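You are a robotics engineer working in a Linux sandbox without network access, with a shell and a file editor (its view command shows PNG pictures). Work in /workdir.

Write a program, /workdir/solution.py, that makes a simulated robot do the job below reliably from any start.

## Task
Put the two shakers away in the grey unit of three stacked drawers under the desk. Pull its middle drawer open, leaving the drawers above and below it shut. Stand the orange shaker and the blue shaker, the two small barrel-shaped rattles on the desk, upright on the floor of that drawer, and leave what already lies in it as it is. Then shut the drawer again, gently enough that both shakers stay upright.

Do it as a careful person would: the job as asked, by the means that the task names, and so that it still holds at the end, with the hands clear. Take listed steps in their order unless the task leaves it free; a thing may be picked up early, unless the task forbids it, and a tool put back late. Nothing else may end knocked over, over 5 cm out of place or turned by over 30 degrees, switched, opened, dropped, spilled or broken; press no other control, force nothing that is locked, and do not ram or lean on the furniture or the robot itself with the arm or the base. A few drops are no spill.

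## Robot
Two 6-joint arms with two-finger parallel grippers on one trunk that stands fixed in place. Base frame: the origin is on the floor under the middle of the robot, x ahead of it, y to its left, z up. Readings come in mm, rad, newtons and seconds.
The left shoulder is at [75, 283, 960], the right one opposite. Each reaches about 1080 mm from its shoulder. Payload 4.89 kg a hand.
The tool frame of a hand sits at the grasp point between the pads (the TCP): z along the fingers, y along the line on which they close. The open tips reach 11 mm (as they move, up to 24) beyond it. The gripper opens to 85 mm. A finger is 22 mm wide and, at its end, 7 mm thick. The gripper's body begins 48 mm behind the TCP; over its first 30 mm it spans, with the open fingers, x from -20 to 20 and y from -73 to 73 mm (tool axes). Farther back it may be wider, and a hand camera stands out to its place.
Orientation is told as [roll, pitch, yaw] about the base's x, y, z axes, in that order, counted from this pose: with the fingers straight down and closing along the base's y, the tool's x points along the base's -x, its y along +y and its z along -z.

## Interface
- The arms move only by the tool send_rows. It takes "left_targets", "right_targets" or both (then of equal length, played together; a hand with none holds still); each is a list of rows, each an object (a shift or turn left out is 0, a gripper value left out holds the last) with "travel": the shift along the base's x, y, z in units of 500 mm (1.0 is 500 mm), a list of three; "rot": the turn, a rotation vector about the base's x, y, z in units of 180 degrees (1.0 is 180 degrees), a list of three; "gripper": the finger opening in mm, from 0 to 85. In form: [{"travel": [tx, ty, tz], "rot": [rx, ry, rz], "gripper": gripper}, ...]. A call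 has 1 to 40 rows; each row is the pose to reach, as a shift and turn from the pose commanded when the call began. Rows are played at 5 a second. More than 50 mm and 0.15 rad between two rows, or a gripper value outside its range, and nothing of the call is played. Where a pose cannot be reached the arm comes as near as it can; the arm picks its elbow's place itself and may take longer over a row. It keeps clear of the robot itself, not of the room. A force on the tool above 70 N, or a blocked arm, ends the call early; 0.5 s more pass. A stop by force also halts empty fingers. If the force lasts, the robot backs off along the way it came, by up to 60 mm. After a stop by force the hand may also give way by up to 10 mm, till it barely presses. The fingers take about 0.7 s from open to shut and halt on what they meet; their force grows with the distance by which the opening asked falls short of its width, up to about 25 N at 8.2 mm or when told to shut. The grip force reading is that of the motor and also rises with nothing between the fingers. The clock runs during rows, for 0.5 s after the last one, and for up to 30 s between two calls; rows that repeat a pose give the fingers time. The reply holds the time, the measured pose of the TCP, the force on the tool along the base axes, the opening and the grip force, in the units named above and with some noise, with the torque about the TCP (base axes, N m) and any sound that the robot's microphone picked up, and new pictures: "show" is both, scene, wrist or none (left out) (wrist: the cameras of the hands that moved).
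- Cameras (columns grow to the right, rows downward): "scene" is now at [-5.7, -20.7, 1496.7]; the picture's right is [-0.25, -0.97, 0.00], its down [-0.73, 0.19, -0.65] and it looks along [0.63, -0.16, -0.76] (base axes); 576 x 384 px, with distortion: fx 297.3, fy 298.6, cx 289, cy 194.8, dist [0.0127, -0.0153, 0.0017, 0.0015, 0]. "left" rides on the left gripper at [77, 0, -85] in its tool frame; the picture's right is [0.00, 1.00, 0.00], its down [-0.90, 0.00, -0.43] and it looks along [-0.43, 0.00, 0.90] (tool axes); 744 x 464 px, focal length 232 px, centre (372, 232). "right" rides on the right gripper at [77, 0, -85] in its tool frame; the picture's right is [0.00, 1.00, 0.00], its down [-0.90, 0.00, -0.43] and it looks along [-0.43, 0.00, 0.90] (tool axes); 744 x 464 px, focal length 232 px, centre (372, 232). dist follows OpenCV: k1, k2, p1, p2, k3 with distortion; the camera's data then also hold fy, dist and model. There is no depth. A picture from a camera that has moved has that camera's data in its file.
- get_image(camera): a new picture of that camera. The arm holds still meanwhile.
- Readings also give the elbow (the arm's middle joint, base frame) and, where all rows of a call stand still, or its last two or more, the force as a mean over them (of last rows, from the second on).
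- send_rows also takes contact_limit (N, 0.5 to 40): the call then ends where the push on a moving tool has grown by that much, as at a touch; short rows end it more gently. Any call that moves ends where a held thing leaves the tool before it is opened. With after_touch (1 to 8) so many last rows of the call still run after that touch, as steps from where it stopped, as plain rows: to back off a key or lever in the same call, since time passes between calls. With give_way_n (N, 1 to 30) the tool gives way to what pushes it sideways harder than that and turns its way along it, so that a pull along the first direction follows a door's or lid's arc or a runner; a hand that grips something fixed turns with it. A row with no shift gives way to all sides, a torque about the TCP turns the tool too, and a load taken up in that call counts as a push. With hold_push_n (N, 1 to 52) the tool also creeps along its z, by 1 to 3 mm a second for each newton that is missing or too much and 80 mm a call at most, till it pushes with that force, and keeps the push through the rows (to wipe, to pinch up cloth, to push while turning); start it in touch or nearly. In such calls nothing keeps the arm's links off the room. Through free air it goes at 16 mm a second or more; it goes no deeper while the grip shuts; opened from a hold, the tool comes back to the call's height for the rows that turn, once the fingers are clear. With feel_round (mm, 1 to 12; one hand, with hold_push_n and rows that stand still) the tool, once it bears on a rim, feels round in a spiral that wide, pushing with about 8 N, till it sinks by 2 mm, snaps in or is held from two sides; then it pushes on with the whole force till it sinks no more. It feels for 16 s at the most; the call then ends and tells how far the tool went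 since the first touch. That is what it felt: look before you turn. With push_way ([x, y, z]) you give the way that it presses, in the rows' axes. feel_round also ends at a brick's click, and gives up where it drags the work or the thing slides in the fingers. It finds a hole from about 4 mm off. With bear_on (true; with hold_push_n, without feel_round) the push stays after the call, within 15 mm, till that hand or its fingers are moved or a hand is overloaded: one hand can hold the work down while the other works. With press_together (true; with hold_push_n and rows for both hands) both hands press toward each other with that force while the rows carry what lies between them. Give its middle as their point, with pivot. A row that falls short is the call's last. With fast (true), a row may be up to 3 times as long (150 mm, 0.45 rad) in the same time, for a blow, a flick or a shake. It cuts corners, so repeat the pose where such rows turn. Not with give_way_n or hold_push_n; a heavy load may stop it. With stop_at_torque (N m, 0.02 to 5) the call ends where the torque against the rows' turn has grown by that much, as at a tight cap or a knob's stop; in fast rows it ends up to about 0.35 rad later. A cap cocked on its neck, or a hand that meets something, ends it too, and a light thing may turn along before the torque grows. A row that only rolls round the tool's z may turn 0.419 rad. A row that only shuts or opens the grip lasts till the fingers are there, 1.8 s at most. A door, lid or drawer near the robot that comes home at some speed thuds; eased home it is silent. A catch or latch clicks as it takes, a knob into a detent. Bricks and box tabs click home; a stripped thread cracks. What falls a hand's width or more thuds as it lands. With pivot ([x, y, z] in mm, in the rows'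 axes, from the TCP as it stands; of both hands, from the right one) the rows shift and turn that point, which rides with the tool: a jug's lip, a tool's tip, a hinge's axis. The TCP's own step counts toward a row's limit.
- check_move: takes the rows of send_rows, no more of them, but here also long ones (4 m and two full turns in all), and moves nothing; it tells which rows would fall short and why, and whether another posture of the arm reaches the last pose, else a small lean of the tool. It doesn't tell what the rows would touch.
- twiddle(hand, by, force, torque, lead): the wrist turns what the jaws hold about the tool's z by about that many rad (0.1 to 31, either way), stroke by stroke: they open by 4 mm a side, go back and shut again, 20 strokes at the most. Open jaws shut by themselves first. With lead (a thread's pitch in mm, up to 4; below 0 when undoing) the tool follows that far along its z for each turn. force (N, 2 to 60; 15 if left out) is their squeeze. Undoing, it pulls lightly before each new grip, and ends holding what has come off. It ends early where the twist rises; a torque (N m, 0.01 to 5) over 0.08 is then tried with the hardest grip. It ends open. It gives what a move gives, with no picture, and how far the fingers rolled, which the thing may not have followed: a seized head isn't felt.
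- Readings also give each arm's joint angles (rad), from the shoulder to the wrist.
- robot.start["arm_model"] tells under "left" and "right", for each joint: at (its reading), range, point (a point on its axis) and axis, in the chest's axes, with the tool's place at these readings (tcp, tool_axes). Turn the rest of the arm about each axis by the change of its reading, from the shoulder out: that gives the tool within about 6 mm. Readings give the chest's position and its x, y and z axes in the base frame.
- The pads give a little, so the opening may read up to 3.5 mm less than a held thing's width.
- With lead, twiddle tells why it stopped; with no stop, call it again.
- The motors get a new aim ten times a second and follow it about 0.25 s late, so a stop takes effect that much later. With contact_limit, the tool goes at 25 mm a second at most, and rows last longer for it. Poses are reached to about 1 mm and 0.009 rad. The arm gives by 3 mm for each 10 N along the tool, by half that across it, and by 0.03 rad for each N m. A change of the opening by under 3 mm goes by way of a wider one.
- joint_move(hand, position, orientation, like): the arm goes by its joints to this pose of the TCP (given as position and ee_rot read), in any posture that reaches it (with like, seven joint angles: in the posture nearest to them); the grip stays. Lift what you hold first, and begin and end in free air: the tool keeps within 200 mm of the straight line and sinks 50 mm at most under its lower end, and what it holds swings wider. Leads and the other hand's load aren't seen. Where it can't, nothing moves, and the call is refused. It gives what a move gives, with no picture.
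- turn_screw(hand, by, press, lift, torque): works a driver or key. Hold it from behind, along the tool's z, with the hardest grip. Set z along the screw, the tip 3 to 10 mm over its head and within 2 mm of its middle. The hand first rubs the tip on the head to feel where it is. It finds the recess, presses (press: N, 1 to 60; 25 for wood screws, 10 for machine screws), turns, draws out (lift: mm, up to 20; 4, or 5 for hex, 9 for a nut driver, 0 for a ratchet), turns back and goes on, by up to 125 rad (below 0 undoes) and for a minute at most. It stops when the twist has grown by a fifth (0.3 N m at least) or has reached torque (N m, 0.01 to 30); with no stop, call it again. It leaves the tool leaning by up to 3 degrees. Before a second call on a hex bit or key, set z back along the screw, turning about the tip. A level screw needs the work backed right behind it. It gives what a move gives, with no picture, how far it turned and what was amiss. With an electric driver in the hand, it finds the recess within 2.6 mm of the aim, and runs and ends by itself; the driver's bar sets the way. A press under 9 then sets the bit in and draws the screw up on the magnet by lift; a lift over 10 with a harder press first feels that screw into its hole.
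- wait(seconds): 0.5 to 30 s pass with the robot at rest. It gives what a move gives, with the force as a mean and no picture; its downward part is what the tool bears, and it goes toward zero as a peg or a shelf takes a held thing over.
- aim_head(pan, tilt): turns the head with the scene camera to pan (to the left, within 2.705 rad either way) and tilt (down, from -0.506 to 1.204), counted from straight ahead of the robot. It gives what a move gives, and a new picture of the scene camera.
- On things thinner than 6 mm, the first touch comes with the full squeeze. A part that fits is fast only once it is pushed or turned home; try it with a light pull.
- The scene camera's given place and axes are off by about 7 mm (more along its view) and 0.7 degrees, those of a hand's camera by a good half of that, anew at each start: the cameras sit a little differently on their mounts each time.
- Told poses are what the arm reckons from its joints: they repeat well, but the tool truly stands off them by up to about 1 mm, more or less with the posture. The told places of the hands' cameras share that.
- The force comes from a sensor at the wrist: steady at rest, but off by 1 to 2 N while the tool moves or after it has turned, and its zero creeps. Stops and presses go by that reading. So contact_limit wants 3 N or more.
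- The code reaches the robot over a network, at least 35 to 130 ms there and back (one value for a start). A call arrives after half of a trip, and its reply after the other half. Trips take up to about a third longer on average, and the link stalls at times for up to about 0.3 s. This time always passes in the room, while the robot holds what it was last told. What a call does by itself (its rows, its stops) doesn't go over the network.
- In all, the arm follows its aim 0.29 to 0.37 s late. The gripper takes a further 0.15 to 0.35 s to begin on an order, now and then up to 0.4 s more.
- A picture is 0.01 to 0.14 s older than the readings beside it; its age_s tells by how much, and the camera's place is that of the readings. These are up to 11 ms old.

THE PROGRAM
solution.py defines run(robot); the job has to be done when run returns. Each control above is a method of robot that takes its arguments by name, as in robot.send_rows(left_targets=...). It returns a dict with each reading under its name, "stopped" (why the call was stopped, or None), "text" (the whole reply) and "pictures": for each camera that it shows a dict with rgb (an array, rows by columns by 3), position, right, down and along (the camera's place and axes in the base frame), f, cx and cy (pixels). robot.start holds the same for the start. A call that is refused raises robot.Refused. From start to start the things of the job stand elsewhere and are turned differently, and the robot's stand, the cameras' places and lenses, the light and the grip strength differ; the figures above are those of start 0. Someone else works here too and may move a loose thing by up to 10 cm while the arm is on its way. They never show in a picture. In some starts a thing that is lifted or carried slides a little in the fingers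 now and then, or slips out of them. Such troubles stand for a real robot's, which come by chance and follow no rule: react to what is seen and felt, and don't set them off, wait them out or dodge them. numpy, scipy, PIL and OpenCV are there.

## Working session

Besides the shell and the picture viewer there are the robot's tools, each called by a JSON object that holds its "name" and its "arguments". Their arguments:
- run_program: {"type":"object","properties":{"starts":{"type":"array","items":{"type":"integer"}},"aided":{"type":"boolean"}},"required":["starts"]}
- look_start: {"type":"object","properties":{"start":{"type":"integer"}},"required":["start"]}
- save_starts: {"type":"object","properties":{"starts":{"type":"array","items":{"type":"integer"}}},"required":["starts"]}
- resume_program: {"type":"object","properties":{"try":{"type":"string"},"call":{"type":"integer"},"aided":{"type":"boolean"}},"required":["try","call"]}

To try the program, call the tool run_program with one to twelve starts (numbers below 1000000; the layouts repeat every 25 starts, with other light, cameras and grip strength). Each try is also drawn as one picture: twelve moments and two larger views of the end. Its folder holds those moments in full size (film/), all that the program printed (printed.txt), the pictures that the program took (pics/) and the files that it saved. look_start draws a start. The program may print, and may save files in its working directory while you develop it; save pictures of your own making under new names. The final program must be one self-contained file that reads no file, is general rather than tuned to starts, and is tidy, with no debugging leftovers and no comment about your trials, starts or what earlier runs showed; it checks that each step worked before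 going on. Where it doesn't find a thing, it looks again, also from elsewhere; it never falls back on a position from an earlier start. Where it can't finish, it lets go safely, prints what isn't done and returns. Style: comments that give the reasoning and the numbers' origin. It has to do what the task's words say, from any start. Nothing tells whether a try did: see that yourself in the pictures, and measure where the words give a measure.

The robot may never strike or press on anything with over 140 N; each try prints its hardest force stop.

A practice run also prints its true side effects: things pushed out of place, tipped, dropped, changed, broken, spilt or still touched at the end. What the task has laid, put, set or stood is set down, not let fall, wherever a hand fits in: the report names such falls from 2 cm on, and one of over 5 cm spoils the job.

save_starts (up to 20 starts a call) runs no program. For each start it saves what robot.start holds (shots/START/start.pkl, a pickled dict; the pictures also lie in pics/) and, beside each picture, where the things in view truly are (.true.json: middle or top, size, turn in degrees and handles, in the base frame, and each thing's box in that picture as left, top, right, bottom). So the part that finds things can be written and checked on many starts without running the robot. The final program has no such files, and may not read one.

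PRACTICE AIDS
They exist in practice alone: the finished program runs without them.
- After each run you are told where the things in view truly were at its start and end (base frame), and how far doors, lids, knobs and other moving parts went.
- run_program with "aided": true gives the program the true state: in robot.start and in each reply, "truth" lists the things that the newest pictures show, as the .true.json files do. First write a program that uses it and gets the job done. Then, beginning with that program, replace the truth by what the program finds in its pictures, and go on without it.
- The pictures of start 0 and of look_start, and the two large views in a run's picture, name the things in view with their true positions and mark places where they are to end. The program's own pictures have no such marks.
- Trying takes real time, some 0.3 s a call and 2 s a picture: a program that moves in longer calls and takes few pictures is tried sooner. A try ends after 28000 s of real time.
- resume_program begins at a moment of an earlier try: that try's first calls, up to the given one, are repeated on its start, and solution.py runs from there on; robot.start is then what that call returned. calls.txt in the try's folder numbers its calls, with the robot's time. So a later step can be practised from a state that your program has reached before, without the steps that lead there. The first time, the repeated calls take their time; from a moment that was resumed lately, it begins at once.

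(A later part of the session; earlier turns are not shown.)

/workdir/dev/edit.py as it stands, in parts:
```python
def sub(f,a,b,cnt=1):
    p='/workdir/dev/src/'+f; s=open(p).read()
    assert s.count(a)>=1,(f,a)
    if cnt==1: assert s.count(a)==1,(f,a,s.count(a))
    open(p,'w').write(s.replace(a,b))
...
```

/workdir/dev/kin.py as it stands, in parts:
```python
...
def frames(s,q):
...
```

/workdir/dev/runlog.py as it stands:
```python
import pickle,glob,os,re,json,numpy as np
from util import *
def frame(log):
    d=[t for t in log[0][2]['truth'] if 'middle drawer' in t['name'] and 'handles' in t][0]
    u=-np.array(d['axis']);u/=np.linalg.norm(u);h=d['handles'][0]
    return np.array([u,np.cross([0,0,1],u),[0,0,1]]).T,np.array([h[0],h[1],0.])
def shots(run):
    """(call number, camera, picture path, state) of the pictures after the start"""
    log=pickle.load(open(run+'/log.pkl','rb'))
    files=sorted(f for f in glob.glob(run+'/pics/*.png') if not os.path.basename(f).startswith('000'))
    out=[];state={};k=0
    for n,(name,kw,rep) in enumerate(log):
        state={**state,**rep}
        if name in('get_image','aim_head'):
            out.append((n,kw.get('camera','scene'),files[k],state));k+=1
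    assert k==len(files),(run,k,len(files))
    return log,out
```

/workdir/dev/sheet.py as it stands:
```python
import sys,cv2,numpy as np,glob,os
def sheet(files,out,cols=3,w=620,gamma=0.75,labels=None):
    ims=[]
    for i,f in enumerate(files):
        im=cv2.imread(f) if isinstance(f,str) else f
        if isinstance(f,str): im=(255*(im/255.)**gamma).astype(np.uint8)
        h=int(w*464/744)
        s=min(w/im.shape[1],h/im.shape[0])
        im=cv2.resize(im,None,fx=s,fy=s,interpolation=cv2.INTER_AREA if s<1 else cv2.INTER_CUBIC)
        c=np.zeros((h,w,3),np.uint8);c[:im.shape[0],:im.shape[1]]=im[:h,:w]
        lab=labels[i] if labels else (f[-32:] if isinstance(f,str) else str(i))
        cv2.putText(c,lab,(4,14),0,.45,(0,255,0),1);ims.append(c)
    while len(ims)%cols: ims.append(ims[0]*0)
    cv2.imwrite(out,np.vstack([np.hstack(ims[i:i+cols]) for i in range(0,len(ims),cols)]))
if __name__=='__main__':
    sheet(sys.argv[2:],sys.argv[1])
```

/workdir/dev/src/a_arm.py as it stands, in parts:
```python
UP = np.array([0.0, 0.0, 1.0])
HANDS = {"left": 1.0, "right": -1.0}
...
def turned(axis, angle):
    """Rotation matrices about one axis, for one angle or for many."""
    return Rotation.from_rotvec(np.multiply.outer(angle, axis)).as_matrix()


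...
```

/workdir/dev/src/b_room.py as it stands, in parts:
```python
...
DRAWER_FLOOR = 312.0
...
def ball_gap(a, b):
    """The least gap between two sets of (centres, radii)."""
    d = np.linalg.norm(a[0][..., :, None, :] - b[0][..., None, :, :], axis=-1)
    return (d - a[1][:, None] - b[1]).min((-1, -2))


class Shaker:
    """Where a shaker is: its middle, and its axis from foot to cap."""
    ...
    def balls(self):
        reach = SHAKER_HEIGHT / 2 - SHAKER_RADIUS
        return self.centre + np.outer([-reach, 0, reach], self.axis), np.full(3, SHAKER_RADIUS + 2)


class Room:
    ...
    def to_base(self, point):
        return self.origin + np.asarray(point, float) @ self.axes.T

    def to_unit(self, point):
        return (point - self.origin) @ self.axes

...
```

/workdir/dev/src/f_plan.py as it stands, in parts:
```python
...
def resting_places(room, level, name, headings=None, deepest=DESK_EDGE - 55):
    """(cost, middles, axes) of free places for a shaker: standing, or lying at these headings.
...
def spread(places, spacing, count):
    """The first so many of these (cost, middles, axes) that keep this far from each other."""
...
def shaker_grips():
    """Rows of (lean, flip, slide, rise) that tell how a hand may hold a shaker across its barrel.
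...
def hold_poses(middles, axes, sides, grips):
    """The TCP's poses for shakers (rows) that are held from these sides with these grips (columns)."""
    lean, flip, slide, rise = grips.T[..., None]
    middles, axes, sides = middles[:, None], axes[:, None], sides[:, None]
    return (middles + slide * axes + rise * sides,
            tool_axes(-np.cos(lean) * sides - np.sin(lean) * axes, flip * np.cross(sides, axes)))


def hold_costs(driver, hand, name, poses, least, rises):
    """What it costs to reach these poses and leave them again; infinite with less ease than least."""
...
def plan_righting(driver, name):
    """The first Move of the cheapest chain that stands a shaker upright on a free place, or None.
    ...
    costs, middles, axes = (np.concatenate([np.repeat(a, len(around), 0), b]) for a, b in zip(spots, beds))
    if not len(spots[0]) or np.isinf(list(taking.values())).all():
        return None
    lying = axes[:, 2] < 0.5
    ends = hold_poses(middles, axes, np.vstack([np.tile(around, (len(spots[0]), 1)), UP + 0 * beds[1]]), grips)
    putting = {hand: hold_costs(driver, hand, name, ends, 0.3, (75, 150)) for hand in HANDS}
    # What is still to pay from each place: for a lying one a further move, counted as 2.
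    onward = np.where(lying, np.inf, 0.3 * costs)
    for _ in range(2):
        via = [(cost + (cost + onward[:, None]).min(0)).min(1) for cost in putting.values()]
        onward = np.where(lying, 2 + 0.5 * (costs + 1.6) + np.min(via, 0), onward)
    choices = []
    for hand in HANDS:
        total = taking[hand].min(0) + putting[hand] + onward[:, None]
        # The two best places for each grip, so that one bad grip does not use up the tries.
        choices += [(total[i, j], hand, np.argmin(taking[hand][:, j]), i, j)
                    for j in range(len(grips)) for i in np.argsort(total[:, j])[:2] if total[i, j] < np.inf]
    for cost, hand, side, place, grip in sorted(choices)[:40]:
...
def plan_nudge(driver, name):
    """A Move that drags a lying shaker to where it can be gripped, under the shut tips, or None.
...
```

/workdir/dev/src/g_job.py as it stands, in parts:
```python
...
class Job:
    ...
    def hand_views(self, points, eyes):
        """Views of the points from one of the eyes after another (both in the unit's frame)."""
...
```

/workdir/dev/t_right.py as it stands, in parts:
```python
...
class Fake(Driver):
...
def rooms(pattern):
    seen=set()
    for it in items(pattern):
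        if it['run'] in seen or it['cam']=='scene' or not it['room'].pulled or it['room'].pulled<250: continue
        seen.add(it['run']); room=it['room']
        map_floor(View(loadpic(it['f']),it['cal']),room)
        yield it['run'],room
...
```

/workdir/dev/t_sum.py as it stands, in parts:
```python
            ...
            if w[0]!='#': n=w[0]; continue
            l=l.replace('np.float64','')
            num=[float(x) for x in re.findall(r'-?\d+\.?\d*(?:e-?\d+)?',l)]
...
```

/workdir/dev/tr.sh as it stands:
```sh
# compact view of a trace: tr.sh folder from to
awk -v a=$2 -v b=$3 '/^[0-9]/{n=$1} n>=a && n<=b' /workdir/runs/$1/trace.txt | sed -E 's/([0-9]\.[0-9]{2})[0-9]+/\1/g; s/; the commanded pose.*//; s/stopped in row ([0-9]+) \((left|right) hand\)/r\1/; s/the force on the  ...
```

```bash
cd /workdir/dev; cat src/g_job.py
```

```text
# ---------------------------------------------------------------- the job

SHAKERS = ("orange", "blue")
# Shares of a shaker's outline that must show. The things in the drawer reach 0.2, and a
# shaker seen end-on in its shade 0.33; on the desk, a mug seen from afar reaches 0.4.
SEEN, SEEN_AFAR = 0.28, 0.45
BAR_SEEN = 0.35         # anything but the bars scores below 0.25


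class Job:
    """The steps of the task, each with its checks."""

    def __init__(self, robot):
        self.driver, self.room = Driver(robot), None
        self.bar = None         # (hand, position when shut, axes) of the grip on the bar
        self.sighting = {}      # the view in which each shaker was last found
        self.placed = set()     # the shakers that were last set down, and have not fallen since
        self.unsure = set()     # those of which it is not known which end is the cap
        self.regrips = 4        # how often a shaker that has slid may still be taken afresh

    # ------------------------------------------------------------ looking

    def hand_views(self, points, eyes):
        """Views of the points from one of the eyes after another (both in the unit's frame)."""
        points, eyes = self.room.to_base(points), list(self.room.to_base(eyes))
        while choice := viewpoint(self.driver, points, eyes):
            rank, hand, q = choice
            note('eye', self.room.to_unit(eyes[rank]), hand)
            del eyes[rank]
            if self.driver.reach(hand, q):
                yield self.driver.look(hand)

    def head_views(self, directions):
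        """The head's views in these directions (pan, tilt), with both arms drawn back."""
        for hand in HANDS:
            if self.room:
                self.driver.rest(hand)
            else:
                # The hands start well above the desk, and this only takes them up and back.
                self.driver.follow(hand, tool_pose(hand, joint_line(self.driver.joints(hand), rest_joints(hand))))
        for pan, tilt in directions:
            yield View(self.driver.call("aim_head", pan=float(pan), tilt=float(tilt))["pictures"]["scene"])

    def locate_unit(self):
        """Find the three bars with the head, good to some 40 mm, then with a hand, to some 5."""
        for view in chain([View(self.driver.now["pictures"]["scene"])],
                          self.head_views([(0, 0.9), (0.5, 0.9), (-0.5, 0.9), (0, 1.15), (0, 0.65)])):
            score, pose = find_unit(view, np.array([700.0, 0.0]), 600, np.radians(np.arange(-88, 89, 4)))
            note('unit', score, pose)
            if score > BAR_SEEN:
                break
        else:
            raise Failed("the head camera does not show the drawer unit")
        room = self.room = self.driver.room = Room(*pose)
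        eyes = [(-330, 0, 600), (-330, 100, 640), (-330, -100, 640), (-280, 0, 540), (-280, 150, 560)]
        for view in self.hand_views(lattice([0], [-130, 130], BAR_HEIGHTS), eyes):
            score, pose = find_unit(view, room.origin, 90, room.yaw + np.radians(np.arange(-10, 11, 2)))
            note('unit', score, pose)
            if score > BAR_SEEN + 0.1:
                room.place(*pose)
                return
        raise Failed("the hand cameras do not show the unit's bars")

    def look_for(self, view, name, level, reach=None):
        """Note the shaker's pose if the view shows it at this level, within reach of its last place."""
        known = self.room.shakers.get(name)
        if level == DESK_TOP:
            low, high = np.array([DESK_EDGE - 10, DESK_END - 10]), np.array([375.0, 520.0])
        else:
            low = self.room.floor_corner() + 12
            high = np.array([DRAWER_INSIDE[1] - self.room.pulled - 12, -low[1]])
        if reach:
            place = self.room.to_unit(known.centre)[:2]
            low, high = np.maximum(np.minimum(place, high) - reach, low), np.minimum(np.maximum(place, low) + reach, high)
        score, shaker = find_shaker(view, name, self.room, low, high, level)
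        if score < (SEEN_AFAR if level == DESK_TOP and not reach else SEEN):
            return False
        # Both ends look alike, so the cap is taken to be where it was; at the start, on top.
        agreement = shaker.axis @ (known.axis if known else UP)
        shaker.axis *= -1 if agreement < 0 else 1
        if abs(agreement) < 0.7:
            self.unsure.add(name)
            self.placed.discard(name)
        self.room.shakers[name], self.sighting[name] = shaker, view
        return True

    def look_again(self, view, name):
        """Correct the shaker's pose from close by. It may have been moved by up to 100 mm meanwhile."""
        known = self.room.shakers[name]
        score, shaker = find_again(view, name, known)
        note('again', round(score, 2))
        # Where no more is asked than whether it is still there, less of its outline will do.
        if score < (SEEN_AFAR if known.level == DESK_TOP else SEEN - 0.06):
            return self.look_for(view, name, known.level, 130)
        self.room.shakers[name] = shaker
        return True

    def in_drawer(self, name):
        return name in self.room.shakers and self.room.shakers[name].level == DRAWER_FLOOR

    def stowed(self, name):
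        return name in self.placed - self.unsure and self.in_drawer(name) and self.room.shakers[name].upright

    def survey_drawer(self):
        """See where the drawer's floor is free, and the shakers that are or may be in it."""
        room = self.room
        wanted = {name for name in SHAKERS if self.in_drawer(name) or (name in self.unsure and name not in room.shakers)}
        u, v = room.floor_corner() + [140, 0]
        eyes = [(u, 0, 660), (u - 50, 0, 660), (u, 70, 660), (u, -70, 660), (u, 0, 760), (u + 60, 0, 700)]
        # First the part that is open to the hand, then the part under the desk, where one may roll.
        parts = [lattice(np.linspace(*span, 4), [v, 0, -v], [DRAWER_FLOOR]) for span in ((u - 130, -30), (-80, 130))]
        for view in chain(*(islice(self.hand_views(part, eyes), 3) for part in parts)):
            wanted = {name for name in wanted if not self.look_for(view, name, DRAWER_FLOOR)}
            map_floor(view, room)
            roomy = len(resting_places(room, DRAWER_FLOOR, None)[0]) > 10
            note('spots', len(resting_places(room, DRAWER_FLOOR, None)[0]), wanted)
            if not wanted and (roomy or all(map(self.stowed, SHAKERS))):
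                return
        for name in wanted:
            self.forget(name)

    def survey_desk(self, name):
        """Look over the desk till this shaker is seen, and note the other, which may be in the way."""
        def part(left, right):
            v = (left + right) / 2
            eyes = [(-40, v, 1130), (-120, v, 1130), (-40, v + 120, 1130), (-120, v + 150, 1130)]
            return islice(self.hand_views(lattice([0, 150, 300], np.linspace(right, left, 4), [DESK_TOP + 45]), eyes), 1)

        wanted = {other for other in SHAKERS if not self.in_drawer(other)}
        x, y, z = self.room.to_base([100, 0, DESK_TOP]) - self.driver.robot.start["pictures"]["scene"]["position"]
        for view in chain(part(350, -350), part(0, -400), part(500, 0),
                          self.head_views([(np.arctan2(y, x), np.arctan2(-z, np.hypot(x, y)))])):
            wanted = {other for other in wanted if not self.look_for(view, other, DESK_TOP)}
            if not wanted:
                return
        if name in wanted:
            self.forget(name)

    def forget(self, name):
        """The shaker has fallen or gone: nothing is known of it till it is seen again."""
        self.room.shakers.pop(name, None)
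        self.placed.discard(name)
        self.unsure.add(name)

    def inspect(self, name):
        """Look at a fallen shaker from close and from several sides: how it rests, and its label."""
        room, first, views = self.room, self.room.shakers[name], [self.sighting[name]]
        centre = room.to_unit(first.centre)
        if first.stands:
            rays = turned(UP, np.radians([0, 120, 240, 60, 180, 300])) @ [115, 0, 150]
        else:
            # The last eye is for one that has rolled under the desk.
            rays = turned(first.axis @ room.axes, np.radians([0, 45, -45])) @ (195 * UP)
            rays = np.vstack([rays, [-150, 0, 150]])
        for view in self.hand_views(centre[None], centre + rays):
            views.append(view)
            shaker = room.shakers[name] = find_resting(views, name, first)
            sense = label_sense(view, find_again(view, name, shaker)[1])
            note('label', sense)
            if name in self.unsure and abs(sense) >= 5:
                shaker.axis *= np.sign(sense)
                self.unsure.remove(name)
            if name not in self.unsure:
                break
        # The label may face the floor. It is sought once more when the shaker stands.
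        if first.stands:
            self.unsure.discard(name)

    # ------------------------------------------------------------ the drawer

    def bar_pose(self):
        hand, shut, axes = self.bar
        return hand, shut - self.room.pulled * self.room.inward, axes

    def standoff(self):
        """How far before the bar the hand waits. With the drawer out, the column leaves less room."""
        return np.interp(self.room.pulled, [0, 300], [80, 45])

    def face_bar(self):
        hand, position, axes = self.bar_pose()
        q = joints_for(hand, position - self.standoff() * axes[:, 2], axes)
        # Routes are drawn at random, so another search may find what one has missed.
        if not any(self.driver.reach(hand, q, BAR_OPENING) for _ in range(3)):
            raise Failed(f"the {hand} hand does not get to the bar")

    def bar_offset(self):
        """How far the bar stands inward of its expected place, as the hand before it sees it."""
        hand, u = self.bar[0], -self.room.pulled
        eyes = [(u - 120, 0, 600), (u - 60, 80, 620), (u - 60, -80, 620)]
        for view in chain([self.driver.look(hand)], self.hand_views(lattice([u], [-90, 90], BAR_HEIGHTS[1:2]), eyes)):
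            score, offset = find_bar(view, self.room, 25)
            note('bar', score, offset)
            if score > BAR_SEEN + 0.1:
                return offset
        raise Failed("the middle drawer's bar is not where it should be")

    def take_bar(self):
        """Close the fingers on the bar, and return the hand."""
        driver, room = self.driver, self.room
        for _ in range(3):
            self.face_bar()
            offset = self.bar_offset()
            if room.pulled == 0:
                # While the drawer is shut, what is in doubt is the unit's own place.
                room.place(*room.to_base([offset, 0, 0])[:2], room.yaw)
                self.bar = (self.bar[0], self.bar[1] + offset * room.inward, self.bar[2])
            elif abs(offset) > 4:
                room.pulled -= offset
            self.face_bar()
            hand, position, axes = self.bar_pose()
            if not driver.move_to(hand, position, axes, step=15, contact_limit=8):
                driver.set_opening(hand, 0)
                if self.holds(hand, 2 * BAR_RADIUS):
                    return hand
            self.leave_bar()
        raise Failed("the fingers do not get hold of the bar")

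    def leave_bar(self):
        hand = self.bar[0]
        self.driver.set_opening(hand, BAR_OPENING)
        self.driver.move_by(hand, -self.standoff() * self.bar[2][:, 2], step=20)

    def holds(self, hand, width):
        # The pads give, so the opening reads up to 3.5 mm less than the width.
        return -5 < self.driver.opening(hand) - width < 4 and self.driver.now[hand + "_grasp_force"] > 5

    def open_drawer(self):
        driver, room = self.driver, self.room
        *self.bar, pull = bar_grip(driver)
        for _ in range(3):
            hand = self.take_bar()
            shut = self.bar[1]
            # Slowly out of the catch; after that the hand gives way to follow the runners.
            if room.pulled > 20 or not driver.move_to(hand, shut - 20 * room.inward, step=5):
                driver.move_to(hand, shut - pull * room.inward, step=20, give_way_n=5)
            position, axes = driver.pose(hand)
            room.pulled = max(0.0, (shut - position) @ room.inward)
            held = self.holds(hand, 2 * BAR_RADIUS)
            note('pulled', room.to_unit(position) - room.to_unit(shut), driver.force(hand))
            if held and room.pulled > 200:
                # The way that the hand went tells the unit's direction better than a picture.
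                room.place(*room.origin[:2], np.arctan2(*(shut - position)[1::-1]))
                self.bar = (hand, np.r_[shut[:2], position[2]], axes)
            self.leave_bar()
            if held and room.pulled > pull - 25:
                return
        raise Failed("the middle drawer does not come out far enough")

    def shut_drawer(self):
        driver, room = self.driver, self.room
        for _ in range(3):
            hand = self.take_bar()
            shut, home = self.bar[1], False
            # 80 mm a second, reached gradually, is far from tipping a shaker (3.5 m/s2); the last
            # 25 mm, where the catch takes, go at 15 mm a second and end at the first firm touch.
            if room.pulled < 30 or not driver.move_to(hand, shut - 25 * room.inward, step=16, give_way_n=5):
                home = driver.move_to(hand, shut + 12 * room.inward, step=3, contact_limit=10)
            room.pulled = max(0.0, (shut - driver.pose(hand)[0]) @ room.inward)
            note('shut', room.pulled, bool(home))
            self.leave_bar()
            # Touch and sight must both put it where it began, as far as they can tell: 5 mm.
            if home and room.pulled < 5 and self.bar_offset() - room.pulled > -5:
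                room.pulled = 0.0
                return
        raise Failed("the middle drawer does not shut")

    # ------------------------------------------------------------ the shakers

    def plan(self, name):
        shaker = self.room.shakers[name]
        if shaker.upright and shaker.level == DESK_TOP:
            return plan_transfer(self.driver, name)
        return plan_righting(self.driver, name) or (None if shaker.stands else plan_nudge(self.driver, name))

    def approach(self, name, move):
        """Bring the hand to the start of the move, looking twice on the way in. False if that is off."""
        driver, room, hand = self.driver, self.room, move.hand
        planned, start, axes = room.shakers[name], move.positions[0].copy(), move.frames[0]
        if not driver.reach(hand, joints_for(hand, start - HOVER * axes[:, 2], axes), move.opening):
            return False
        for back in (HOVER / 2, 0):
            seen = self.look_again(driver.look(hand), name)
            shaker = room.shakers[name]
            shift = shaker.centre - planned.centre
            note('near', back, shift, shaker.axis @ planned.axis)
            if not seen or np.linalg.norm(shift) > 12 or shaker.axis @ planned.axis < 0.98:
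                break
            # Fingertips that are to press on it stop 6 mm above it.
            goal = start + shift - back * axes[:, 2] + (0 if move.opening else 6) * UP
            touched = driver.move_to(hand, goal, axes, step=15, contact_limit=6)
            missing = np.linalg.norm(driver.pose(hand)[0] - goal)
            if touched and (back or missing > 8):
                note('TOUCH', missing)
                room.blocked.append(start)
                break
        else:
            # The move begins where the hand has got to, and joins the planned one on the way.
            fading = np.linspace(1, 0, len(move.positions)) ** 4
            move.positions += np.outer(fading, driver.pose(hand)[0] - start)
            return True
        driver.move_to(hand, start - HOVER * axes[:, 2], step=20)
        return False

    def nudge(self, name, move):
        """Press lightly on the lying shaker and roll it."""
        driver, hand = self.driver, move.hand
        stroke = (move.positions[-1] - move.positions[0]) * [1, 1, 0]
        if driver.move_by(hand, -15 * UP, step=3, contact_limit=3):
            driver.move_by(hand, stroke, step=2, hold_push_n=4, push_way=[0, 0, -1])
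        driver.move_by(hand, -HOVER * move.frames[0][:, 2], step=20)

    def carry(self, name, move):
        """Grip the shaker, take it along the move and set it down at its end, or where it is safe."""
        driver, room, hand = self.driver, self.room, move.hand
        driver.set_opening(hand, 0)
        if not self.holds(hand, 2 * SHAKER_RADIUS):
            note('MISSED')
            driver.set_opening(hand, move.opening)
            driver.move_by(hand, -HOVER * move.frames[0][:, 2], step=20)
            return
        self.placed.discard(name)
        u, height = room.to_unit(move.positions)[:, 0], move.positions[:, 2]
        lifted = np.argmax(height > min(height[0] + LOW_RISE, height.max()) - 1)
        # It may slide down unseen, so the last 55 mm are left to the sense of touch.
        aside = np.linalg.norm((move.positions - move.positions[-1])[:, :2], axis=1) > 1
        turning = np.abs(move.frames - move.frames[-1]).max((1, 2)) > 0.01
        last = np.flatnonzero(np.r_[True, (aside | turning)[:-1]] | (height >= min(height[-1] + 55, height.max() - 5)))[-1]
        legs = [(0, last, 30)]
        if height[0] > UNIT_TOP > height[-1]:
            # The grip is checked at the desk's edge, against a picture of it as it was taken.
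            gate = np.flatnonzero(u > min(u[0], GATE) - 1)[-1]
            gripped = find_slide(driver.look(hand), name, driver.pose(hand)[0])
            legs = [(0, gate, 30), (gate, last, 45)]
        for first, end, step in legs:
            stopped = driver.follow(hand, move.part(first, end), step)
            if not self.holds(hand, 2 * SHAKER_RADIUS):
                note('LOST', stopped, room.to_unit(driver.pose(hand)[0]))
                self.forget(name)
                return driver.withdraw(hand, name)
            if stopped:
                here = np.argmin(np.linalg.norm(move.positions - driver.pose(hand)[0], axis=1))
                if here > lifted:
                    driver.follow(hand, move.part(here, lifted), step=20)
                return self.set_down(name, move, 0)
            if end < last and self.regrips:
                score, slide = find_slide(driver.look(hand), name, driver.pose(hand)[0])
                note('slide', gripped, score, slide)
                if abs(slide - gripped[1]) > 5 or score < 0.6 * gripped[0]:
                    self.regrips -= 1
                    return self.set_down(name, move, 0)
        self.set_down(name, move, -1)

    def set_down(self, name, move, index):
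        """Lower the shaker till it rests, which is due at the height of this pose of the move."""
        driver, hand, height = self.driver, move.hand, move.positions[index, 2]
        for _ in range(4):
            before = driver.pose(hand)[0]
            touched = driver.move_to(hand, np.r_[before[:2], height - 15], step=5, contact_limit=4)
            position, axes = driver.pose(hand)
            note('down', position[2] - height, bool(touched))
            # An early touch may be the sensor's noise: it counts if the next try gets no further.
            if not touched or position[2] < height + 4 or before[2] - position[2] < 3:
                break
        if self.holds(hand, 2 * SHAKER_RADIUS):
            shaker, turn = self.room.shakers[name], axes @ move.frames[0].T
            centre = np.r_[position[:2], height] + turn @ (shaker.centre - move.positions[0])
            self.room.shakers[name] = Shaker(centre, turn @ shaker.axis)
            # One that has slid far has more fallen than been set down, and is taken once more.
            if touched and position[2] < height + 20:
                self.placed.add(name)
        else:
            note('LOST low')
            self.forget(name)
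        driver.set_opening(hand, min(move.opening, RELEASE_OPENING))
        driver.withdraw(hand, name)

    def advance(self, name):
        """Take a shaker one step nearer to its place. False if that comes to nothing."""
        if name in self.unsure or self.in_drawer(name) or not self.room.shakers[name].stands:
            self.inspect(name)
        if self.stowed(name):
            return True
        for _ in range(3):
            move = self.plan(name)
            if not move:
                break
            if self.approach(name, move):
                (self.carry if move.opening else self.nudge)(name, move)
                return True
        return False

    def stow_shakers(self):
        """Look, move one shaker and look again, till both stand in the drawer or nothing helps."""
        steps, fruitless = Counter(), Counter()
        while True:
            self.survey_drawer()
            left = [name for name in SHAKERS if not self.stowed(name) and fruitless[name] < 3 and steps[name] < 20]
            if not left:
                return
            # One that has fallen into the drawer comes first, while there is most room for it.
            name = min(left, key=lambda name: (fruitless[name] > 1, not self.in_drawer(name)))
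            if not self.in_drawer(name):
                self.survey_desk(name)
            steps[name] += 1
            if name not in self.room.shakers or not self.advance(name):
                fruitless[name] += 1

    def let_go(self):
        """After a step has broken off: set down what is held, and leave the bar."""
        for hand in HANDS:
            if self.holds(hand, 2 * SHAKER_RADIUS):
                position = self.driver.pose(hand)[0]
                level = DESK_TOP if self.room.to_unit(position)[0] > DESK_EDGE and position[2] > DESK_TOP else DRAWER_FLOOR
                self.driver.move_to(hand, np.r_[position[:2], level + 25], step=5, contact_limit=4)
                self.driver.set_opening(hand, NARROW_OPENING)
                self.driver.move_by(hand, 70 * UP, step=15)
            elif self.bar and hand == self.bar[0] and self.holds(hand, 2 * BAR_RADIUS):
                self.leave_bar()

    def clear_hands(self):
        for hand in HANDS:
            if not self.driver.rest(hand):
                raise Failed(f"the {hand} arm does not get back to its rest")


def run(robot):
    job, undone = Job(robot), []

    def attempt(*steps):
        try:
            for step in steps:
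                step()
        except Exception as trouble:
            undone.append(str(trouble))
            note(_tb.format_exc())
            if step != job.let_go:
                attempt(job.let_go)

    attempt(job.locate_unit, job.open_drawer, job.stow_shakers)
    undone += [f"the {name} shaker does not stand in the drawer" for name in SHAKERS
               if not (job.room and job.stowed(name))]
    if job.room and job.room.pulled:
        attempt(job.shut_drawer)
        if job.room.pulled:
            undone.append("the middle drawer is still open")
    if job.room:
        attempt(job.clear_hands)
    print("Not done: " + "; ".join(undone) if undone else "Both shakers stand in the middle drawer, and it is shut.")
```

```bash
cd /workdir/dev; cat t_right.py; cat x_drop.py; cat dbg.py; cat edit.py; cat brief.sh; ls ../ ; ls ../runs 2>/dev/null | tail -20
```

```text
from data import *
import sys,copy
class Fake(Driver):
    def __init__(s, room):
        s.room=room; s.random=np.random.default_rng(0)
    def joints(s,hand): return rest_joints(hand)
import lib
quiet=len(sys.argv)<4
if quiet: lib.note=lambda *a:None
def rooms(pattern):
    seen=set()
    for it in items(pattern):
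        if it['run'] in seen or it['cam']=='scene' or not it['room'].pulled or it['room'].pulled<250: continue
        seen.add(it['run']); room=it['room']
        map_floor(View(loadpic(it['f']),it['cal']),room)
        yield it['run'],room
if __name__=='__main__':
  rng=np.random.default_rng(1); N=int(sys.argv[2])
  for run,room in rooms(sys.argv[1]):
    d=Fake(room); res=[]; t0=time.process_time(); calls=0
    for k in range(N):
        room.shakers={}
        if k%2:
            c,m,a=resting_places(room,DRAWER_FLOOR,None); room.shakers['blue']=Shaker(m[rng.integers(min(20,len(m)))])
        while True:
            u=rng.uniform(room.floor_corner()[0]+21,-10); v=rng.uniform(-143,143); h=rng.uniform(0,2*np.pi)
            s=Shaker(room.to_base([u,v,DRAWER_FLOOR+21]),turned(UP,h)[:,0])
            pts=s.centre+np.outer([-30,0,30],s.axis)
            loc=room.to_unit(pts)
            if (room.clearance(pts,DRAWER_FLOOR,'orange')>6).all() and np.abs(loc[:,1]).max()<143 and loc[:,0].min()>room.floor_corner()[0]+21: break
        room.shakers['orange']=s; seq=''
        for step in range(7):
            s=room.shakers['orange']; calls+=1
            m=plan_righting(d,'orange')
            if m:
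                turn=m.frames[-1]@m.frames[0].T
                s=Shaker(m.positions[-1]+turn@(s.centre-m.positions[0]),turn@s.axis); room.shakers['orange']=s
                if s.upright: seq+='U'; break
                seq+='L'
            else:
                m=plan_nudge(d,'orange')
                if not m: seq+='X'; break
                s.centre+=(m.positions[-1]-m.positions[0])/2; seq+='n'
        res.append(seq+('' if seq[-1]=='U' else f'({u:.0f},{v:.0f},{np.degrees(h-room.yaw)%360:.0f})'))
    print(run[8:],room.origin[:2].round(),round(np.degrees(room.yaw)),round(room.pulled),' '.join(res),f'{(time.process_time()-t0)/calls:.1f}s',flush=True)


# ======== practice only: stage a fallen shaker by opening the hand above the drawer
_follow = Driver.follow
_state = {'n': 0}
def _staged(self, hand, path, step=40.0, **options):
    if np.isscalar(step) and step == 45:
        _state['n'] += 1
        rng = np.random.default_rng(int(abs(self.now['t']) * 1000))
        if _state.setdefault('which', 1 + int(rng.random() < 0.5)) == _state['n']:
            k = np.argmax(path[0][:, 2] < rng.uniform(520, 700))
            _follow(self, hand, (path[0][:k], path[1][:k]), step)
            p, f = self.pose(hand)
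            tip = rng.normal(0, 1, 3) * [1, 1, 0]
            self.move_to(hand, p, turned(unit(tip), 0.3) @ f)
            self.set_opening(hand, 60)
            self.set_opening(hand, 0)
            note('STAGED', self.room.to_unit(p))
            return 'staged'
    return _follow(self, hand, path, step, **options)
Driver.follow = _staged


# ======== development logging (not part of the final program)
import pickle as _pickle, time as _time, traceback as _tb
class _Spy:
    def __init__(s, robot):
        s._r = robot; s.start = robot.start; s.Refused = robot.Refused; s.log = []; s.n = 0
        s.log.append(('start', {}, s._slim(robot.start)))
    def unit(s, c):
        if 'fixed' in s.__dict__: return s.fixed.to_unit(np.array(c, float)).round().tolist()
        d = [t for t in s.start['truth'] if 'middle drawer' in t['name'] and 'handles' in t]
        if not d: return c
        return Room(*d[0]['handles'][0][:2], np.arctan2(-d[0]['axis'][1], -d[0]['axis'][0])).to_unit(np.array(c, float)).round().tolist()
    def _slim(s, rep):
        return {k: v for k, v in rep.items() if k != 'pictures'}
    def __getattr__(s, name):
        def f(**kw):
            rep = getattr(s._r, name)(**kw); s.n += 1
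            s.log.append((name, kw, s._slim(rep)))
            h = 'left' if 'left_targets' in kw else 'right' if 'right_targets' in kw else None
            with open('trace.txt', 'a') as o:
                if h:
                    print(s.n, name, h, len(kw[h + '_targets']), {k: v for k, v in kw.items() if 'targets' not in k}, 't', rep['t'], rep[h + '_position'], 'F', rep[h + '_contact_force'], 'w', rep[h + '_width'], 'g', rep[h + '_grasp_force'], 'STOP ' + str(rep['stopped']) if rep['stopped'] else '', {k: v for k, v in rep.items() if 'sound' in k}, file=o)
                else: print(s.n, name, kw, file=o)
                tr = [(s.unit(t['centre']), t.get('tilt')) for t in rep.get('truth', []) or [] if t['name'] == 'shaker']
                if tr and rep.get('pictures'): print('      truth', tr, file=o)
            return rep
        return f
def note(*a):
    with open('trace.txt', 'a') as o: print('   #', *a, file=o)
_run = run
def run(robot):
    np.set_printoptions(precision=2, suppress=True, linewidth=200)
    spy = _Spy(robot); t0 = _time.process_time()
    try: _run(spy)
    except Exception: print(_tb.format_exc())
    finally:
        _pickle.dump(spy.log, open('log.pkl', 'wb')); note('cpu', _time.process_time() - t0)
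def sub(f,a,b,cnt=1):
    p='/workdir/dev/src/'+f; s=open(p).read()
    assert s.count(a)>=1,(f,a)
    if cnt==1: assert s.count(a)==1,(f,a,s.count(a))
    open(p,'w').write(s.replace(a,b))
def between(f,a,b,new):
    """replace from the start of a up to (not including) b; b None = end of file"""
    p='/workdir/dev/src/'+f; s=open(p).read()
    assert s.count(a)==1,(f,a,s.count(a))
    i=s.index(a); j=len(s) if b is None else s.index(b,i+1)
    open(p,'w').write(s[:i]+new+s[j:])
# the story of a run in few lines: brief.sh folder [from] [to]
sh /workdir/dev/tr.sh $1 ${2:-0} ${3:-9999} | awk '/^[0-9]/{n=$1; if ($0 ~ /STOP/ && $0 !~ /cl.: (4|10)/) print; next} /truth/{if ($0!=t) print n, $0; t=$0; next} /# (right|nudge|no right|LOST|TOUCH|MISSED|down|label|STAGED|shut|slide|Trace)/{print n, $0}' | sed -E 's/ +/ /g' | cut -c1-150
__pycache__
dev
pics
runs
shots
solution.py
start0
view
028_start54
028_start56
028_start59
028_start65
028_start68
028_start72
029_start54
029_start56
029_start59
029_start65
029_start68
029_start72
030_start14
030_start4
031_start54
031_start55
031_start56
031_start57
031_start59
031_start70
```

```bash
cd /workdir/dev; cat data.py lib.py | head -80; cat > t_flip.py <<'EOF'
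from t_right import *
import lib
rng=np.random.default_rng(2); N=int(sys.argv[2])
for run,room in rooms(sys.argv[1]):
    d=Fake(room); res=[]; t0=time.process_time(); calls=0
    for k in range(N):
        room.shakers={}
        if k%2:
            c,m,a=resting_places(room,DRAWER_FLOOR,None); room.shakers['blue']=Shaker(m[rng.integers(min(20,len(m)))])
        c,m,a=resting_places(room,DRAWER_FLOOR,'orange',None,-10)
        s=Shaker(m[rng.integers(min(60,len(m)))],-UP); u,v=room.to_unit(s.centre)[:2]
        room.shakers['orange']=s; seq=''
        for step in range(7):
            s=room.shakers['orange']; calls+=1
            m=plan_righting(d,'orange')
            if m:
                turn=m.frames[-1]@m.frames[0].T
                s=Shaker(m.positions[-1]+turn@(s.centre-m.positions[0]),turn@s.axis); room.shakers['orange']=s
                if s.upright: seq+='U'; break
                seq+='L'
            else:
                m=None if s.stands else plan_nudge(d,'orange')
                if not m: seq+='X'; break
                s.centre+=(m.positions[-1]-m.positions[0])/2; seq+='n'
        res.append(seq+f'({u:.0f},{v:.0f})')
    print(run[8:],room.origin[:2].round(),round(np.degrees(room.yaw)),round(room.pulled),' '.join(res),f'{(time.process_time()-t0)/calls:.1f}s',flush=True)
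EOF
timeout 500 python3 t_flip.py '031*' 4
```

```text
from lib import *
def items(pattern='../runs/008*'):
    """every picture with state, calibration, true room and true shakers by colour"""
    for run in sorted(glob.glob(pattern)):
        if not os.path.exists(run+'/log.pkl'): continue
        log,sh=shots(run);R,o=frame(log);cal={'scene':np.zeros(3)}
        for h in HANDS:
            cal[h]=camera_shift(View(loadpic(f'{run}/pics/000_{h}.png')),*pose_of(log[0][2],h))[1]
        for n,cam,f,st in sh:
            room=Room(*o[:2],np.arctan2(R[1,0],R[0,0]))
            tr=log[n][2].get('truth') or []
            d=[t for t in tr if 'middle drawer' in t['name'] and 'handles' in t]
            room.pulled=-room.to_unit(np.array(d[0]['handles'][0]))[0] if d else None
            yield dict(run=run,n=n,cam=cam,f=f,st=st,cal=cal[cam],room=room,log=log,truth=[t for t in tr if t['name']=='shaker'],all=tr)
def colour_of(view,t):
    c=np.array(t['centre']); pts=c+lattice([-12,0,12],[-12,0,12],[-30,0,30,44] if t['tilt']<30 else [10])
    return max(SHAKERS,key=lambda n:np.sort(view.sample(tint(view,n),pts))[-5:].mean())
import os,sys,time
from util import *
from runlog import *
from sheet import sheet
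_src=''.join(open(f'/workdir/dev/src/{f}').read() for f in sorted(os.listdir('/workdir/dev/src')) if f.endswith('.py'))
def note(*a):
    if a!=(None,): print('   #',*a)
exec(compile(_src,'SRC','exec'))
np.set_printoptions(precision=2,suppress=True,linewidth=200)
def pose_of(st,h):
    return np.array(st[h+'_position'],float),Rotation.from_euler('xyz',st[h+'_ee_rot']).as_matrix()@FINGERS_DOWN
```

```bash
cd /workdir/dev; timeout 550 python3 t_flip.py '../runs/031*' 4
```

```text
031_start54 [674.  40.] 0 331 X(-205,4) X(-51,-38) X(-51,18) X(-51,-66) 8.2s
031_start55 [724.  90.] 0 385 LLU(-63,4) X(-259,-108) LLU(-105,-10) X(-77,-122) 11.4s
031_start56 [731.  81.] 45 384 LLU(-76,-24) LLU(-90,-10) LLU(-90,32) LLU(-62,18) 9.7s
031_start57 [674.  40.] 0 330 X(-50,46) X(-22,4) X(-36,-108) X(-36,60) 7.6s
031_start59 [767. 116.] 45 360 LLU(-234,-94) X(-38,4) LLU(-52,-10) X(-206,-52) 8.4s
031_start70 [731. 151.] 45 331 X(-51,-38) X(-79,-38) X(-23,-52) X(-23,-108) 5.4s
```

```bash
cd /workdir/dev; sh brief.sh 031_start54 | tail -40; grep -n "no righting" ../runs/0{29,31}*/trace.txt | cut -c1-100
```

```text
3 truth [([126, 241, 795], 0), ([196, -236, 795], 0)]
18 # STAGED move [ 75.56 -55.93 0. ]
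30 truth [([33, -14, 814], 0), ([196, -236, 795], 0)]
30 # slide ((0.73), (-1.10)) 0.67 -0.29
34 # STAGED [-154.69 -32.88 685.2 ]
34 # LOST staged [-154.99 -32.48 685.9 ]
38 truth [([-190, -3, 333], 90), ([196, -236, 795], 0)]
40 # label 0.0
42 # label 0.0
44 # label 0.0
44 # right orange right cost 3.05 side 0 grip [15. -1. 0. 7.] to [-191.08 -66. 333. ] [0.71 0.71 0. ] top 392.0
56 # down 0.19 True
62 truth [([-194, -68, 332], 90), ([196, -236, 795], 0)]
64 # label 0.0
66 # label 0.0
66 # right orange left cost 0.6 side 0 grip [30. -1. 11. 7.] to [-205.08 -94. 357. ] [0. 0. 1.] top 422.0
78 # down 0.19 True
83 truth [([-206, -95, 357], 180), ([196, -236, 795], 0)]
85 # label 0.0
87 # label 0.0
89 # label -11.0
89 # no righting 0 18 106
94 # label 0.0
94 # no righting 0 17 110
98 # STAGED move [-87.56 -47.61 0. ]
110 truth [([-206, -95, 357], 180), ([36, -80, 814], 0)]
110 # slide ((0.58), (2.60)) 0.66 1.10
112 # down 1.0 True
119 # label 0.0
119 # no righting 0 14 88
130 # shut 0.0 True
133 truth [([126, -95, 357], 180), ([212, -39, 357], 0)]
../runs/031_start54/trace.txt:206:   # no righting 0 18 106
../runs/031_start54/trace.txt:223:   # no righting 0 17 110
../runs/031_start54/trace.txt:286:   # no righting 0 14 88
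../runs/031_start57/trace.txt:90:   # no righting 0 18 102
../runs/031_start59/trace.txt:153:   # no righting 0 17 90
../runs/031_start70/trace.txt:111:   # no righting 0 17 97
../runs/031_start70/trace.txt:162:   # no righting 0 18 95
../runs/031_start70/trace.txt:196:   # no righting 0 18 95
```

```bash
cd /workdir/dev; cat > t_flip2.py <<'EOF'
from t_right import *
import lib
for run,room in rooms('../runs/031_start54'):
    d=Fake(room); name='orange'
    shaker=room.shakers['orange']=Shaker(room.to_base([-205,-94,357]),-UP)
    grips=shaker_grips()
    around = turned(UP, np.radians(np.arange(0, 360, 20)))[..., 0]
    sides=around
    starts = hold_poses(shaker.centre + 0 * sides, shaker.axis + 0 * sides, sides, grips)
    for hand in HANDS:
        t=hold_costs(d, hand, name, starts, 0.12, ())
        print(hand,'taking',[(tuple((grips[j]*[57.3,1,1,1]).round()),np.isfinite(t[:,j]).sum()) for j in range(len(grips)) if np.isfinite(t[:,j]).any()])
    spots = spread(resting_places(room, shaker.level, name, None, -10), 35, 18)
    beds = spread(resting_places(room, shaker.level, name, np.radians(np.arange(0, 360, 15)), -10), 45, 160)
    costs, middles, axes = (np.concatenate([np.repeat(a, len(around), 0), b]) for a, b in zip(spots, beds))
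    lying = axes[:, 2] < 0.5
    ends = hold_poses(middles, axes, np.vstack([np.tile(around, (len(spots[0]), 1)), UP + 0 * beds[1]]), grips)
    for hand in HANDS:
        p=hold_costs(d, hand, name, ends, 0.3, (75, 150))
        for l in np.unique(grips[:,0]):
            j=grips[:,0]==l
            print(hand,round(l*57.3),'stand',np.isfinite(p[~lying][:,j]).any(1).sum(),'lie',np.isfinite(p[lying][:,j]).any(1).sum())
EOF
python3 t_flip2.py 2>&1 | sed 's/np.float64//g; s/np.int64//g' | cut -c1-900
```

```text
left taking [(((-54.0), (1.0), (-22.0), (7.0)), (1)), (((-54.0), (1.0), (-11.0), (7.0)), (1)), (((-54.0), (-1.0), (-22.0), (7.0)), (1)), (((-54.0), (-1.0), (-11.0), (7.0)), (1)), (((-46.0), (1.0), (-22.0), (7.0)), (1)), (((-46.0), (1.0), (-11.0), (7.0)), (1)), (((-46.0), (-1.0), (-22.0), (7.0)), (1)), (((-46.0), (-1.0), (-11.0), (7.0)), (1)), (((-38.0), (1.0), (-22.0), (7.0)), (1)), (((-38.0), (1.0), (-11.0), (7.0)), (1)), (((-38.0), (1.0), (0.0), (7.0)), (1)), (((-38.0), (-1.0), (-22.0), (7.0)), (1)), (((-30.0), (1.0), (-22.0), (7.0)), (1)), (((-30.0), (1.0), (-11.0), (7.0)), (1)), (((-30.0), (1.0), (0.0), (7.0)), (1)), (((-30.0), (1.0), (11.0), (7.0)), (1))]
right taking [(((-38.0), (1.0), (0.0), (7.0)), (1))]
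left -54 stand 0 lie 1
left -46 stand 0 lie 3
left -38 stand 0 lie 7
left -30 stand 0 lie 11
left -15 stand 0 lie 26
left 0 stand 0 lie 15
left 15 stand 0 lie 25
left 30 stand 2 lie 10
left 38 stand 8 lie 7
left 46 stand 16 lie 3
left 54 stand 29 lie 1
left 70 stand 49 lie 0
left 90 stand 40 lie 0
right -54 stand 0 lie 1
right -46 stand 0 lie 2
right -38 stand 0 lie 5
right -30 stand 0 lie 10
right -15 stand 0 lie 25
right 0 stand 0 lie 15
right 15 stand 0 lie 24
right 30 stand 0 lie 9
right 38 stand 5 lie 4
right 46 stand 15 lie 1
right 54 stand 26 lie 0
right 70 stand 45 lie 0
right 90 stand 44 lie 0
```

```bash
cd /workdir/dev; sed -n 195,226p ../runs/031_start54/trace.txt | cut -c1-170; cat > t_flip3.py <<'EOF'
from t_right import *
import lib
for run,room in rooms('../runs/031_start54'):
    d=Fake(room); name='orange'
    for off in ([0,0],[-3,-3],[3,-3],[-3,3]):
        room.shakers['orange']=Shaker(room.to_base([-205+off[0],-94+off[1],357]),-UP)
        print(off, plan_righting(d,name))
EOF
python3 t_flip3.py a b c 2>&1 | sed 's/np.float64//g; s/np.int64//g' | cut -c1-200
```

```text
87 get_image {'camera': 'left'}
      truth [([-206.0, -95.0, 357.0], 180), ([196.0, -236.0, 795.0], 0)]
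   # resting [ 0.52 -3.88 -1.35] 0.9990451194387245 0.9990451194387245
   # label 0.0
   # eye [-264.43 -191.14  507.  ] left
   # route 40 [38.9  25.51] 4 8
88 send_rows left 26 {} t 300.8 [475.6, -66.8, 468.6] F [1.7, -1.8, 1.9] w 85.1 g 0.1  {}
89 get_image {'camera': 'left'}
      truth [([-206.0, -95.0, 357.0], 180), ([196.0, -236.0, 795.0], 0)]
   # resting [ 0.52 -3.88 -1.35] 0.9990451194387245 0.9990451194387245
   # label -11.0
   # no righting 0 18 106
   # eye [-121.08    0.    660.  ] right
   # route 40 [26.03 95.13] 3 13
90 send_rows left 26 {} t 317.7 [429.8, 469.7, 1080.0] F [1.5, -2.2, 1.4] w 85.1 g 0.1  {}
   # route 40 [95.78 55.99] 3 19
91 send_rows right 30 {} t 325.2 [486.0, 55.6, 568.2] F [-1.6, 1.6, -0.2] w 85.1 g 0.0  {}
92 get_image {'camera': 'right'}
      truth [([-206.0, -95.0, 357.0], 180), ([196.0, -236.0, 795.0], 0)]
   # fit orange (0.45, [-205.0, -94.0, 357.0]) (0.15, [-235.0, -142.0, 333.0])
   # spots 24 set()
   # eye [-262.48    5.64  507.  ] right
   # route 40 [55.19 30.06] 3 5
93 send_rows right 23 {} t 331.1 [495.5, 25.9, 431.4] F [-0.9, 0.6, -1.5] w 85.1 g 0.0  {}
94 get_image {'camera': 'right'}
      truth [([-206.0, -95.0, 357.0], 180), ([196.0, -236.0, 795.0], 0)]
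   # resting [ 0.55 -1.86 -1.2 ] 0.9996556467004939 -0.9996556467004939
   # label 0.0
   # no righting 0 17 110
   # eye [-121.08    0.    660.  ] right
   # route 40 [30.3  55.99] 3 5
95 send_rows right 23 {} t 346.2 [485.9, 55.8, 567.9] F [-1.0, 1.2, -0.6] w 85.1 g 0.0  {}
   # no righting 0 18 108
[0, 0] None
   # no righting 0 18 108
[-3, -3] None
   # no righting 0 18 108
[3, -3] None
   # no righting 0 18 108
[-3, 3] None
```

```bash
cd /workdir/dev; python3 - <<'EOF'
from edit import *
sub('f_plan.py','''    for _ in range(2):
        via =''','''    for _ in range(4):
        via =''')
EOF
python3 t_flip3.py a b c 2>&1 | sed 's/np.float64//g; s/np.int64//g' | cut -c1-200;  timeout 500 python3 t_flip.py '../runs/031*' 4
```

```text
   # no righting 0 18 108
[0, 0] None
   # no righting 0 18 108
[-3, -3] None
   # no righting 0 18 108
[3, -3] None
   # no righting 0 18 108
[-3, 3] None
031_start54 [674.  40.] 0 331 X(-205,4) X(-51,-38) X(-51,18) X(-51,-66) 8.3s
031_start55 [724.  90.] 0 385 LLU(-63,4) LLU(-259,-108) LLU(-105,-10) LLU(-77,-122) 9.5s
031_start56 [731.  81.] 45 384 LLU(-76,-24) LLU(-90,-10) LLU(-90,32) LLU(-62,18) 8.8s
031_start57 [674.  40.] 0 330 X(-50,46) X(-22,4) X(-36,-108) X(-36,60) 7.3s
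031_start59 [767. 116.] 45 360 LLU(-234,-94) LLU(-38,4) LLU(-52,-10) LLLU(-206,-52) 7.3s
031_start70 [731. 151.] 45 331 X(-51,-38) X(-79,-38) X(-23,-52) X(-23,-108) 4.9s
```

```bash
cd /workdir/dev; python3 - <<'EOF'
from edit import *
sub('g_job.py','''        for view in self.hand_views(centre[None], centre + rays):
''','''        # A line of sight that passes the other shaker would show that one's label instead.
        sights = room.to_base(centre + rays[:, None] * np.linspace(0.2, 1, 12)[:, None])
        for other in room.shakers.keys() - {name}:
            rays = rays[ball_gap((sights, np.zeros(12)), room.shakers[other].balls()) > 15]
        for view in self.hand_views(centre[None], centre + rays):
''')
EOF
grep -n "note(" src/*.py | wc -l; awk 'length>120{print FILENAME": "FNR": "length}' src/*.py; awk 'length>110' src/*.py | wc -l;  awk 'length>100' src/*.py | wc -l
```

```text
25
src/e_shaker.py: 95: 121
src/f_plan.py: 64: 122
src/f_plan.py: 230: 148
src/f_plan.py: 330: 210
src/f_plan.py: 375: 123
src/f_plan.py: 380: 123
src/g_job.py: 76: 122
src/g_job.py: 109: 121
src/g_job.py: 129: 121
src/g_job.py: 333: 123
src/g_job.py: 419: 123
36
117
```

```bash
cd /workdir/runs; grep -l "LOST" */trace.txt | tr '\n' ' '; echo; grep -H "LOST" */trace.txt | grep -v staged | cut -c1-220; ls | sed 's/_.*//' | uniq -c | tr '\n' ' '
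```

```text
007_start1/trace.txt 008_start32/trace.txt 008_start33/trace.txt 008_start38/trace.txt 011_start47/trace.txt 011_start48/trace.txt 011_start49/trace.txt 011_start50/trace.txt 023_start32/trace.txt 029_start54/trace.txt 029_start56/trace.txt 029_start59/trace.txt 029_start65/trace.txt 029_start68/trace.txt 029_start72/trace.txt 031_start54/trace.txt 031_start55/trace.txt 031_start56/trace.txt 031_start57/trace.txt 031_start59/trace.txt 031_start70/trace.txt 
007_start1/trace.txt:   # LOST stopped in row 21 (left hand): the held thing left the tool; the commanded pose is now the measured one [-252.35  -51.91  508.8 ]
008_start32/trace.txt:   # LOST stopped in row 30 (left hand): the held thing left the tool; the commanded pose is now the measured one [-180.22  -53.    482.2 ]
008_start33/trace.txt:   # LOST stopped in row 21 (right hand): the held thing left the tool; the commanded pose is now the measured one [-108.08  -36.14  427.8 ]
008_start38/trace.txt:   # LOST stopped in row 20 (right hand): the held thing left the tool; the commanded pose is now the measured one [-123.25  -36.15  438.2 ]
011_start50/trace.txt:   # LOST stopped in row 8 (right hand): the held thing left the tool; the commanded pose is now the measured one [-77.87   9.63 391.8 ]
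011_start50/trace.txt:   # LOST stopped in row 8 (right hand): the held thing left the tool; the commanded pose is now the measured one [-247.64  -74.12  391.7 ]
011_start50/trace.txt:   # LOST stopped in row 14 (left hand): the held thing left the tool; the commanded pose is now the measured one [-106.6    -9.32  520.8 ]
023_start32/trace.txt:   # LOST stopped in row 8 (left hand): the held thing left the tool; the commanded pose is now the measured one [-191.5  -82.4  392.3]
029_start72/trace.txt:   # LOST stopped in row 9 (right hand): the held thing left the tool; the commanded pose is now the measured one [-219.73  -48.8   421.5 ]
      1 003       1 004       3 005      10 006       2 007      12 008       1 009       4 010       4 011       1 012       1 013       1 014       1 015       1 016       1 017       1 018       1 019       1 020       1 021       1 022       1 023       1 024       1 025      12 026      12 027       6 028       6 029       2 030       6 031 
```

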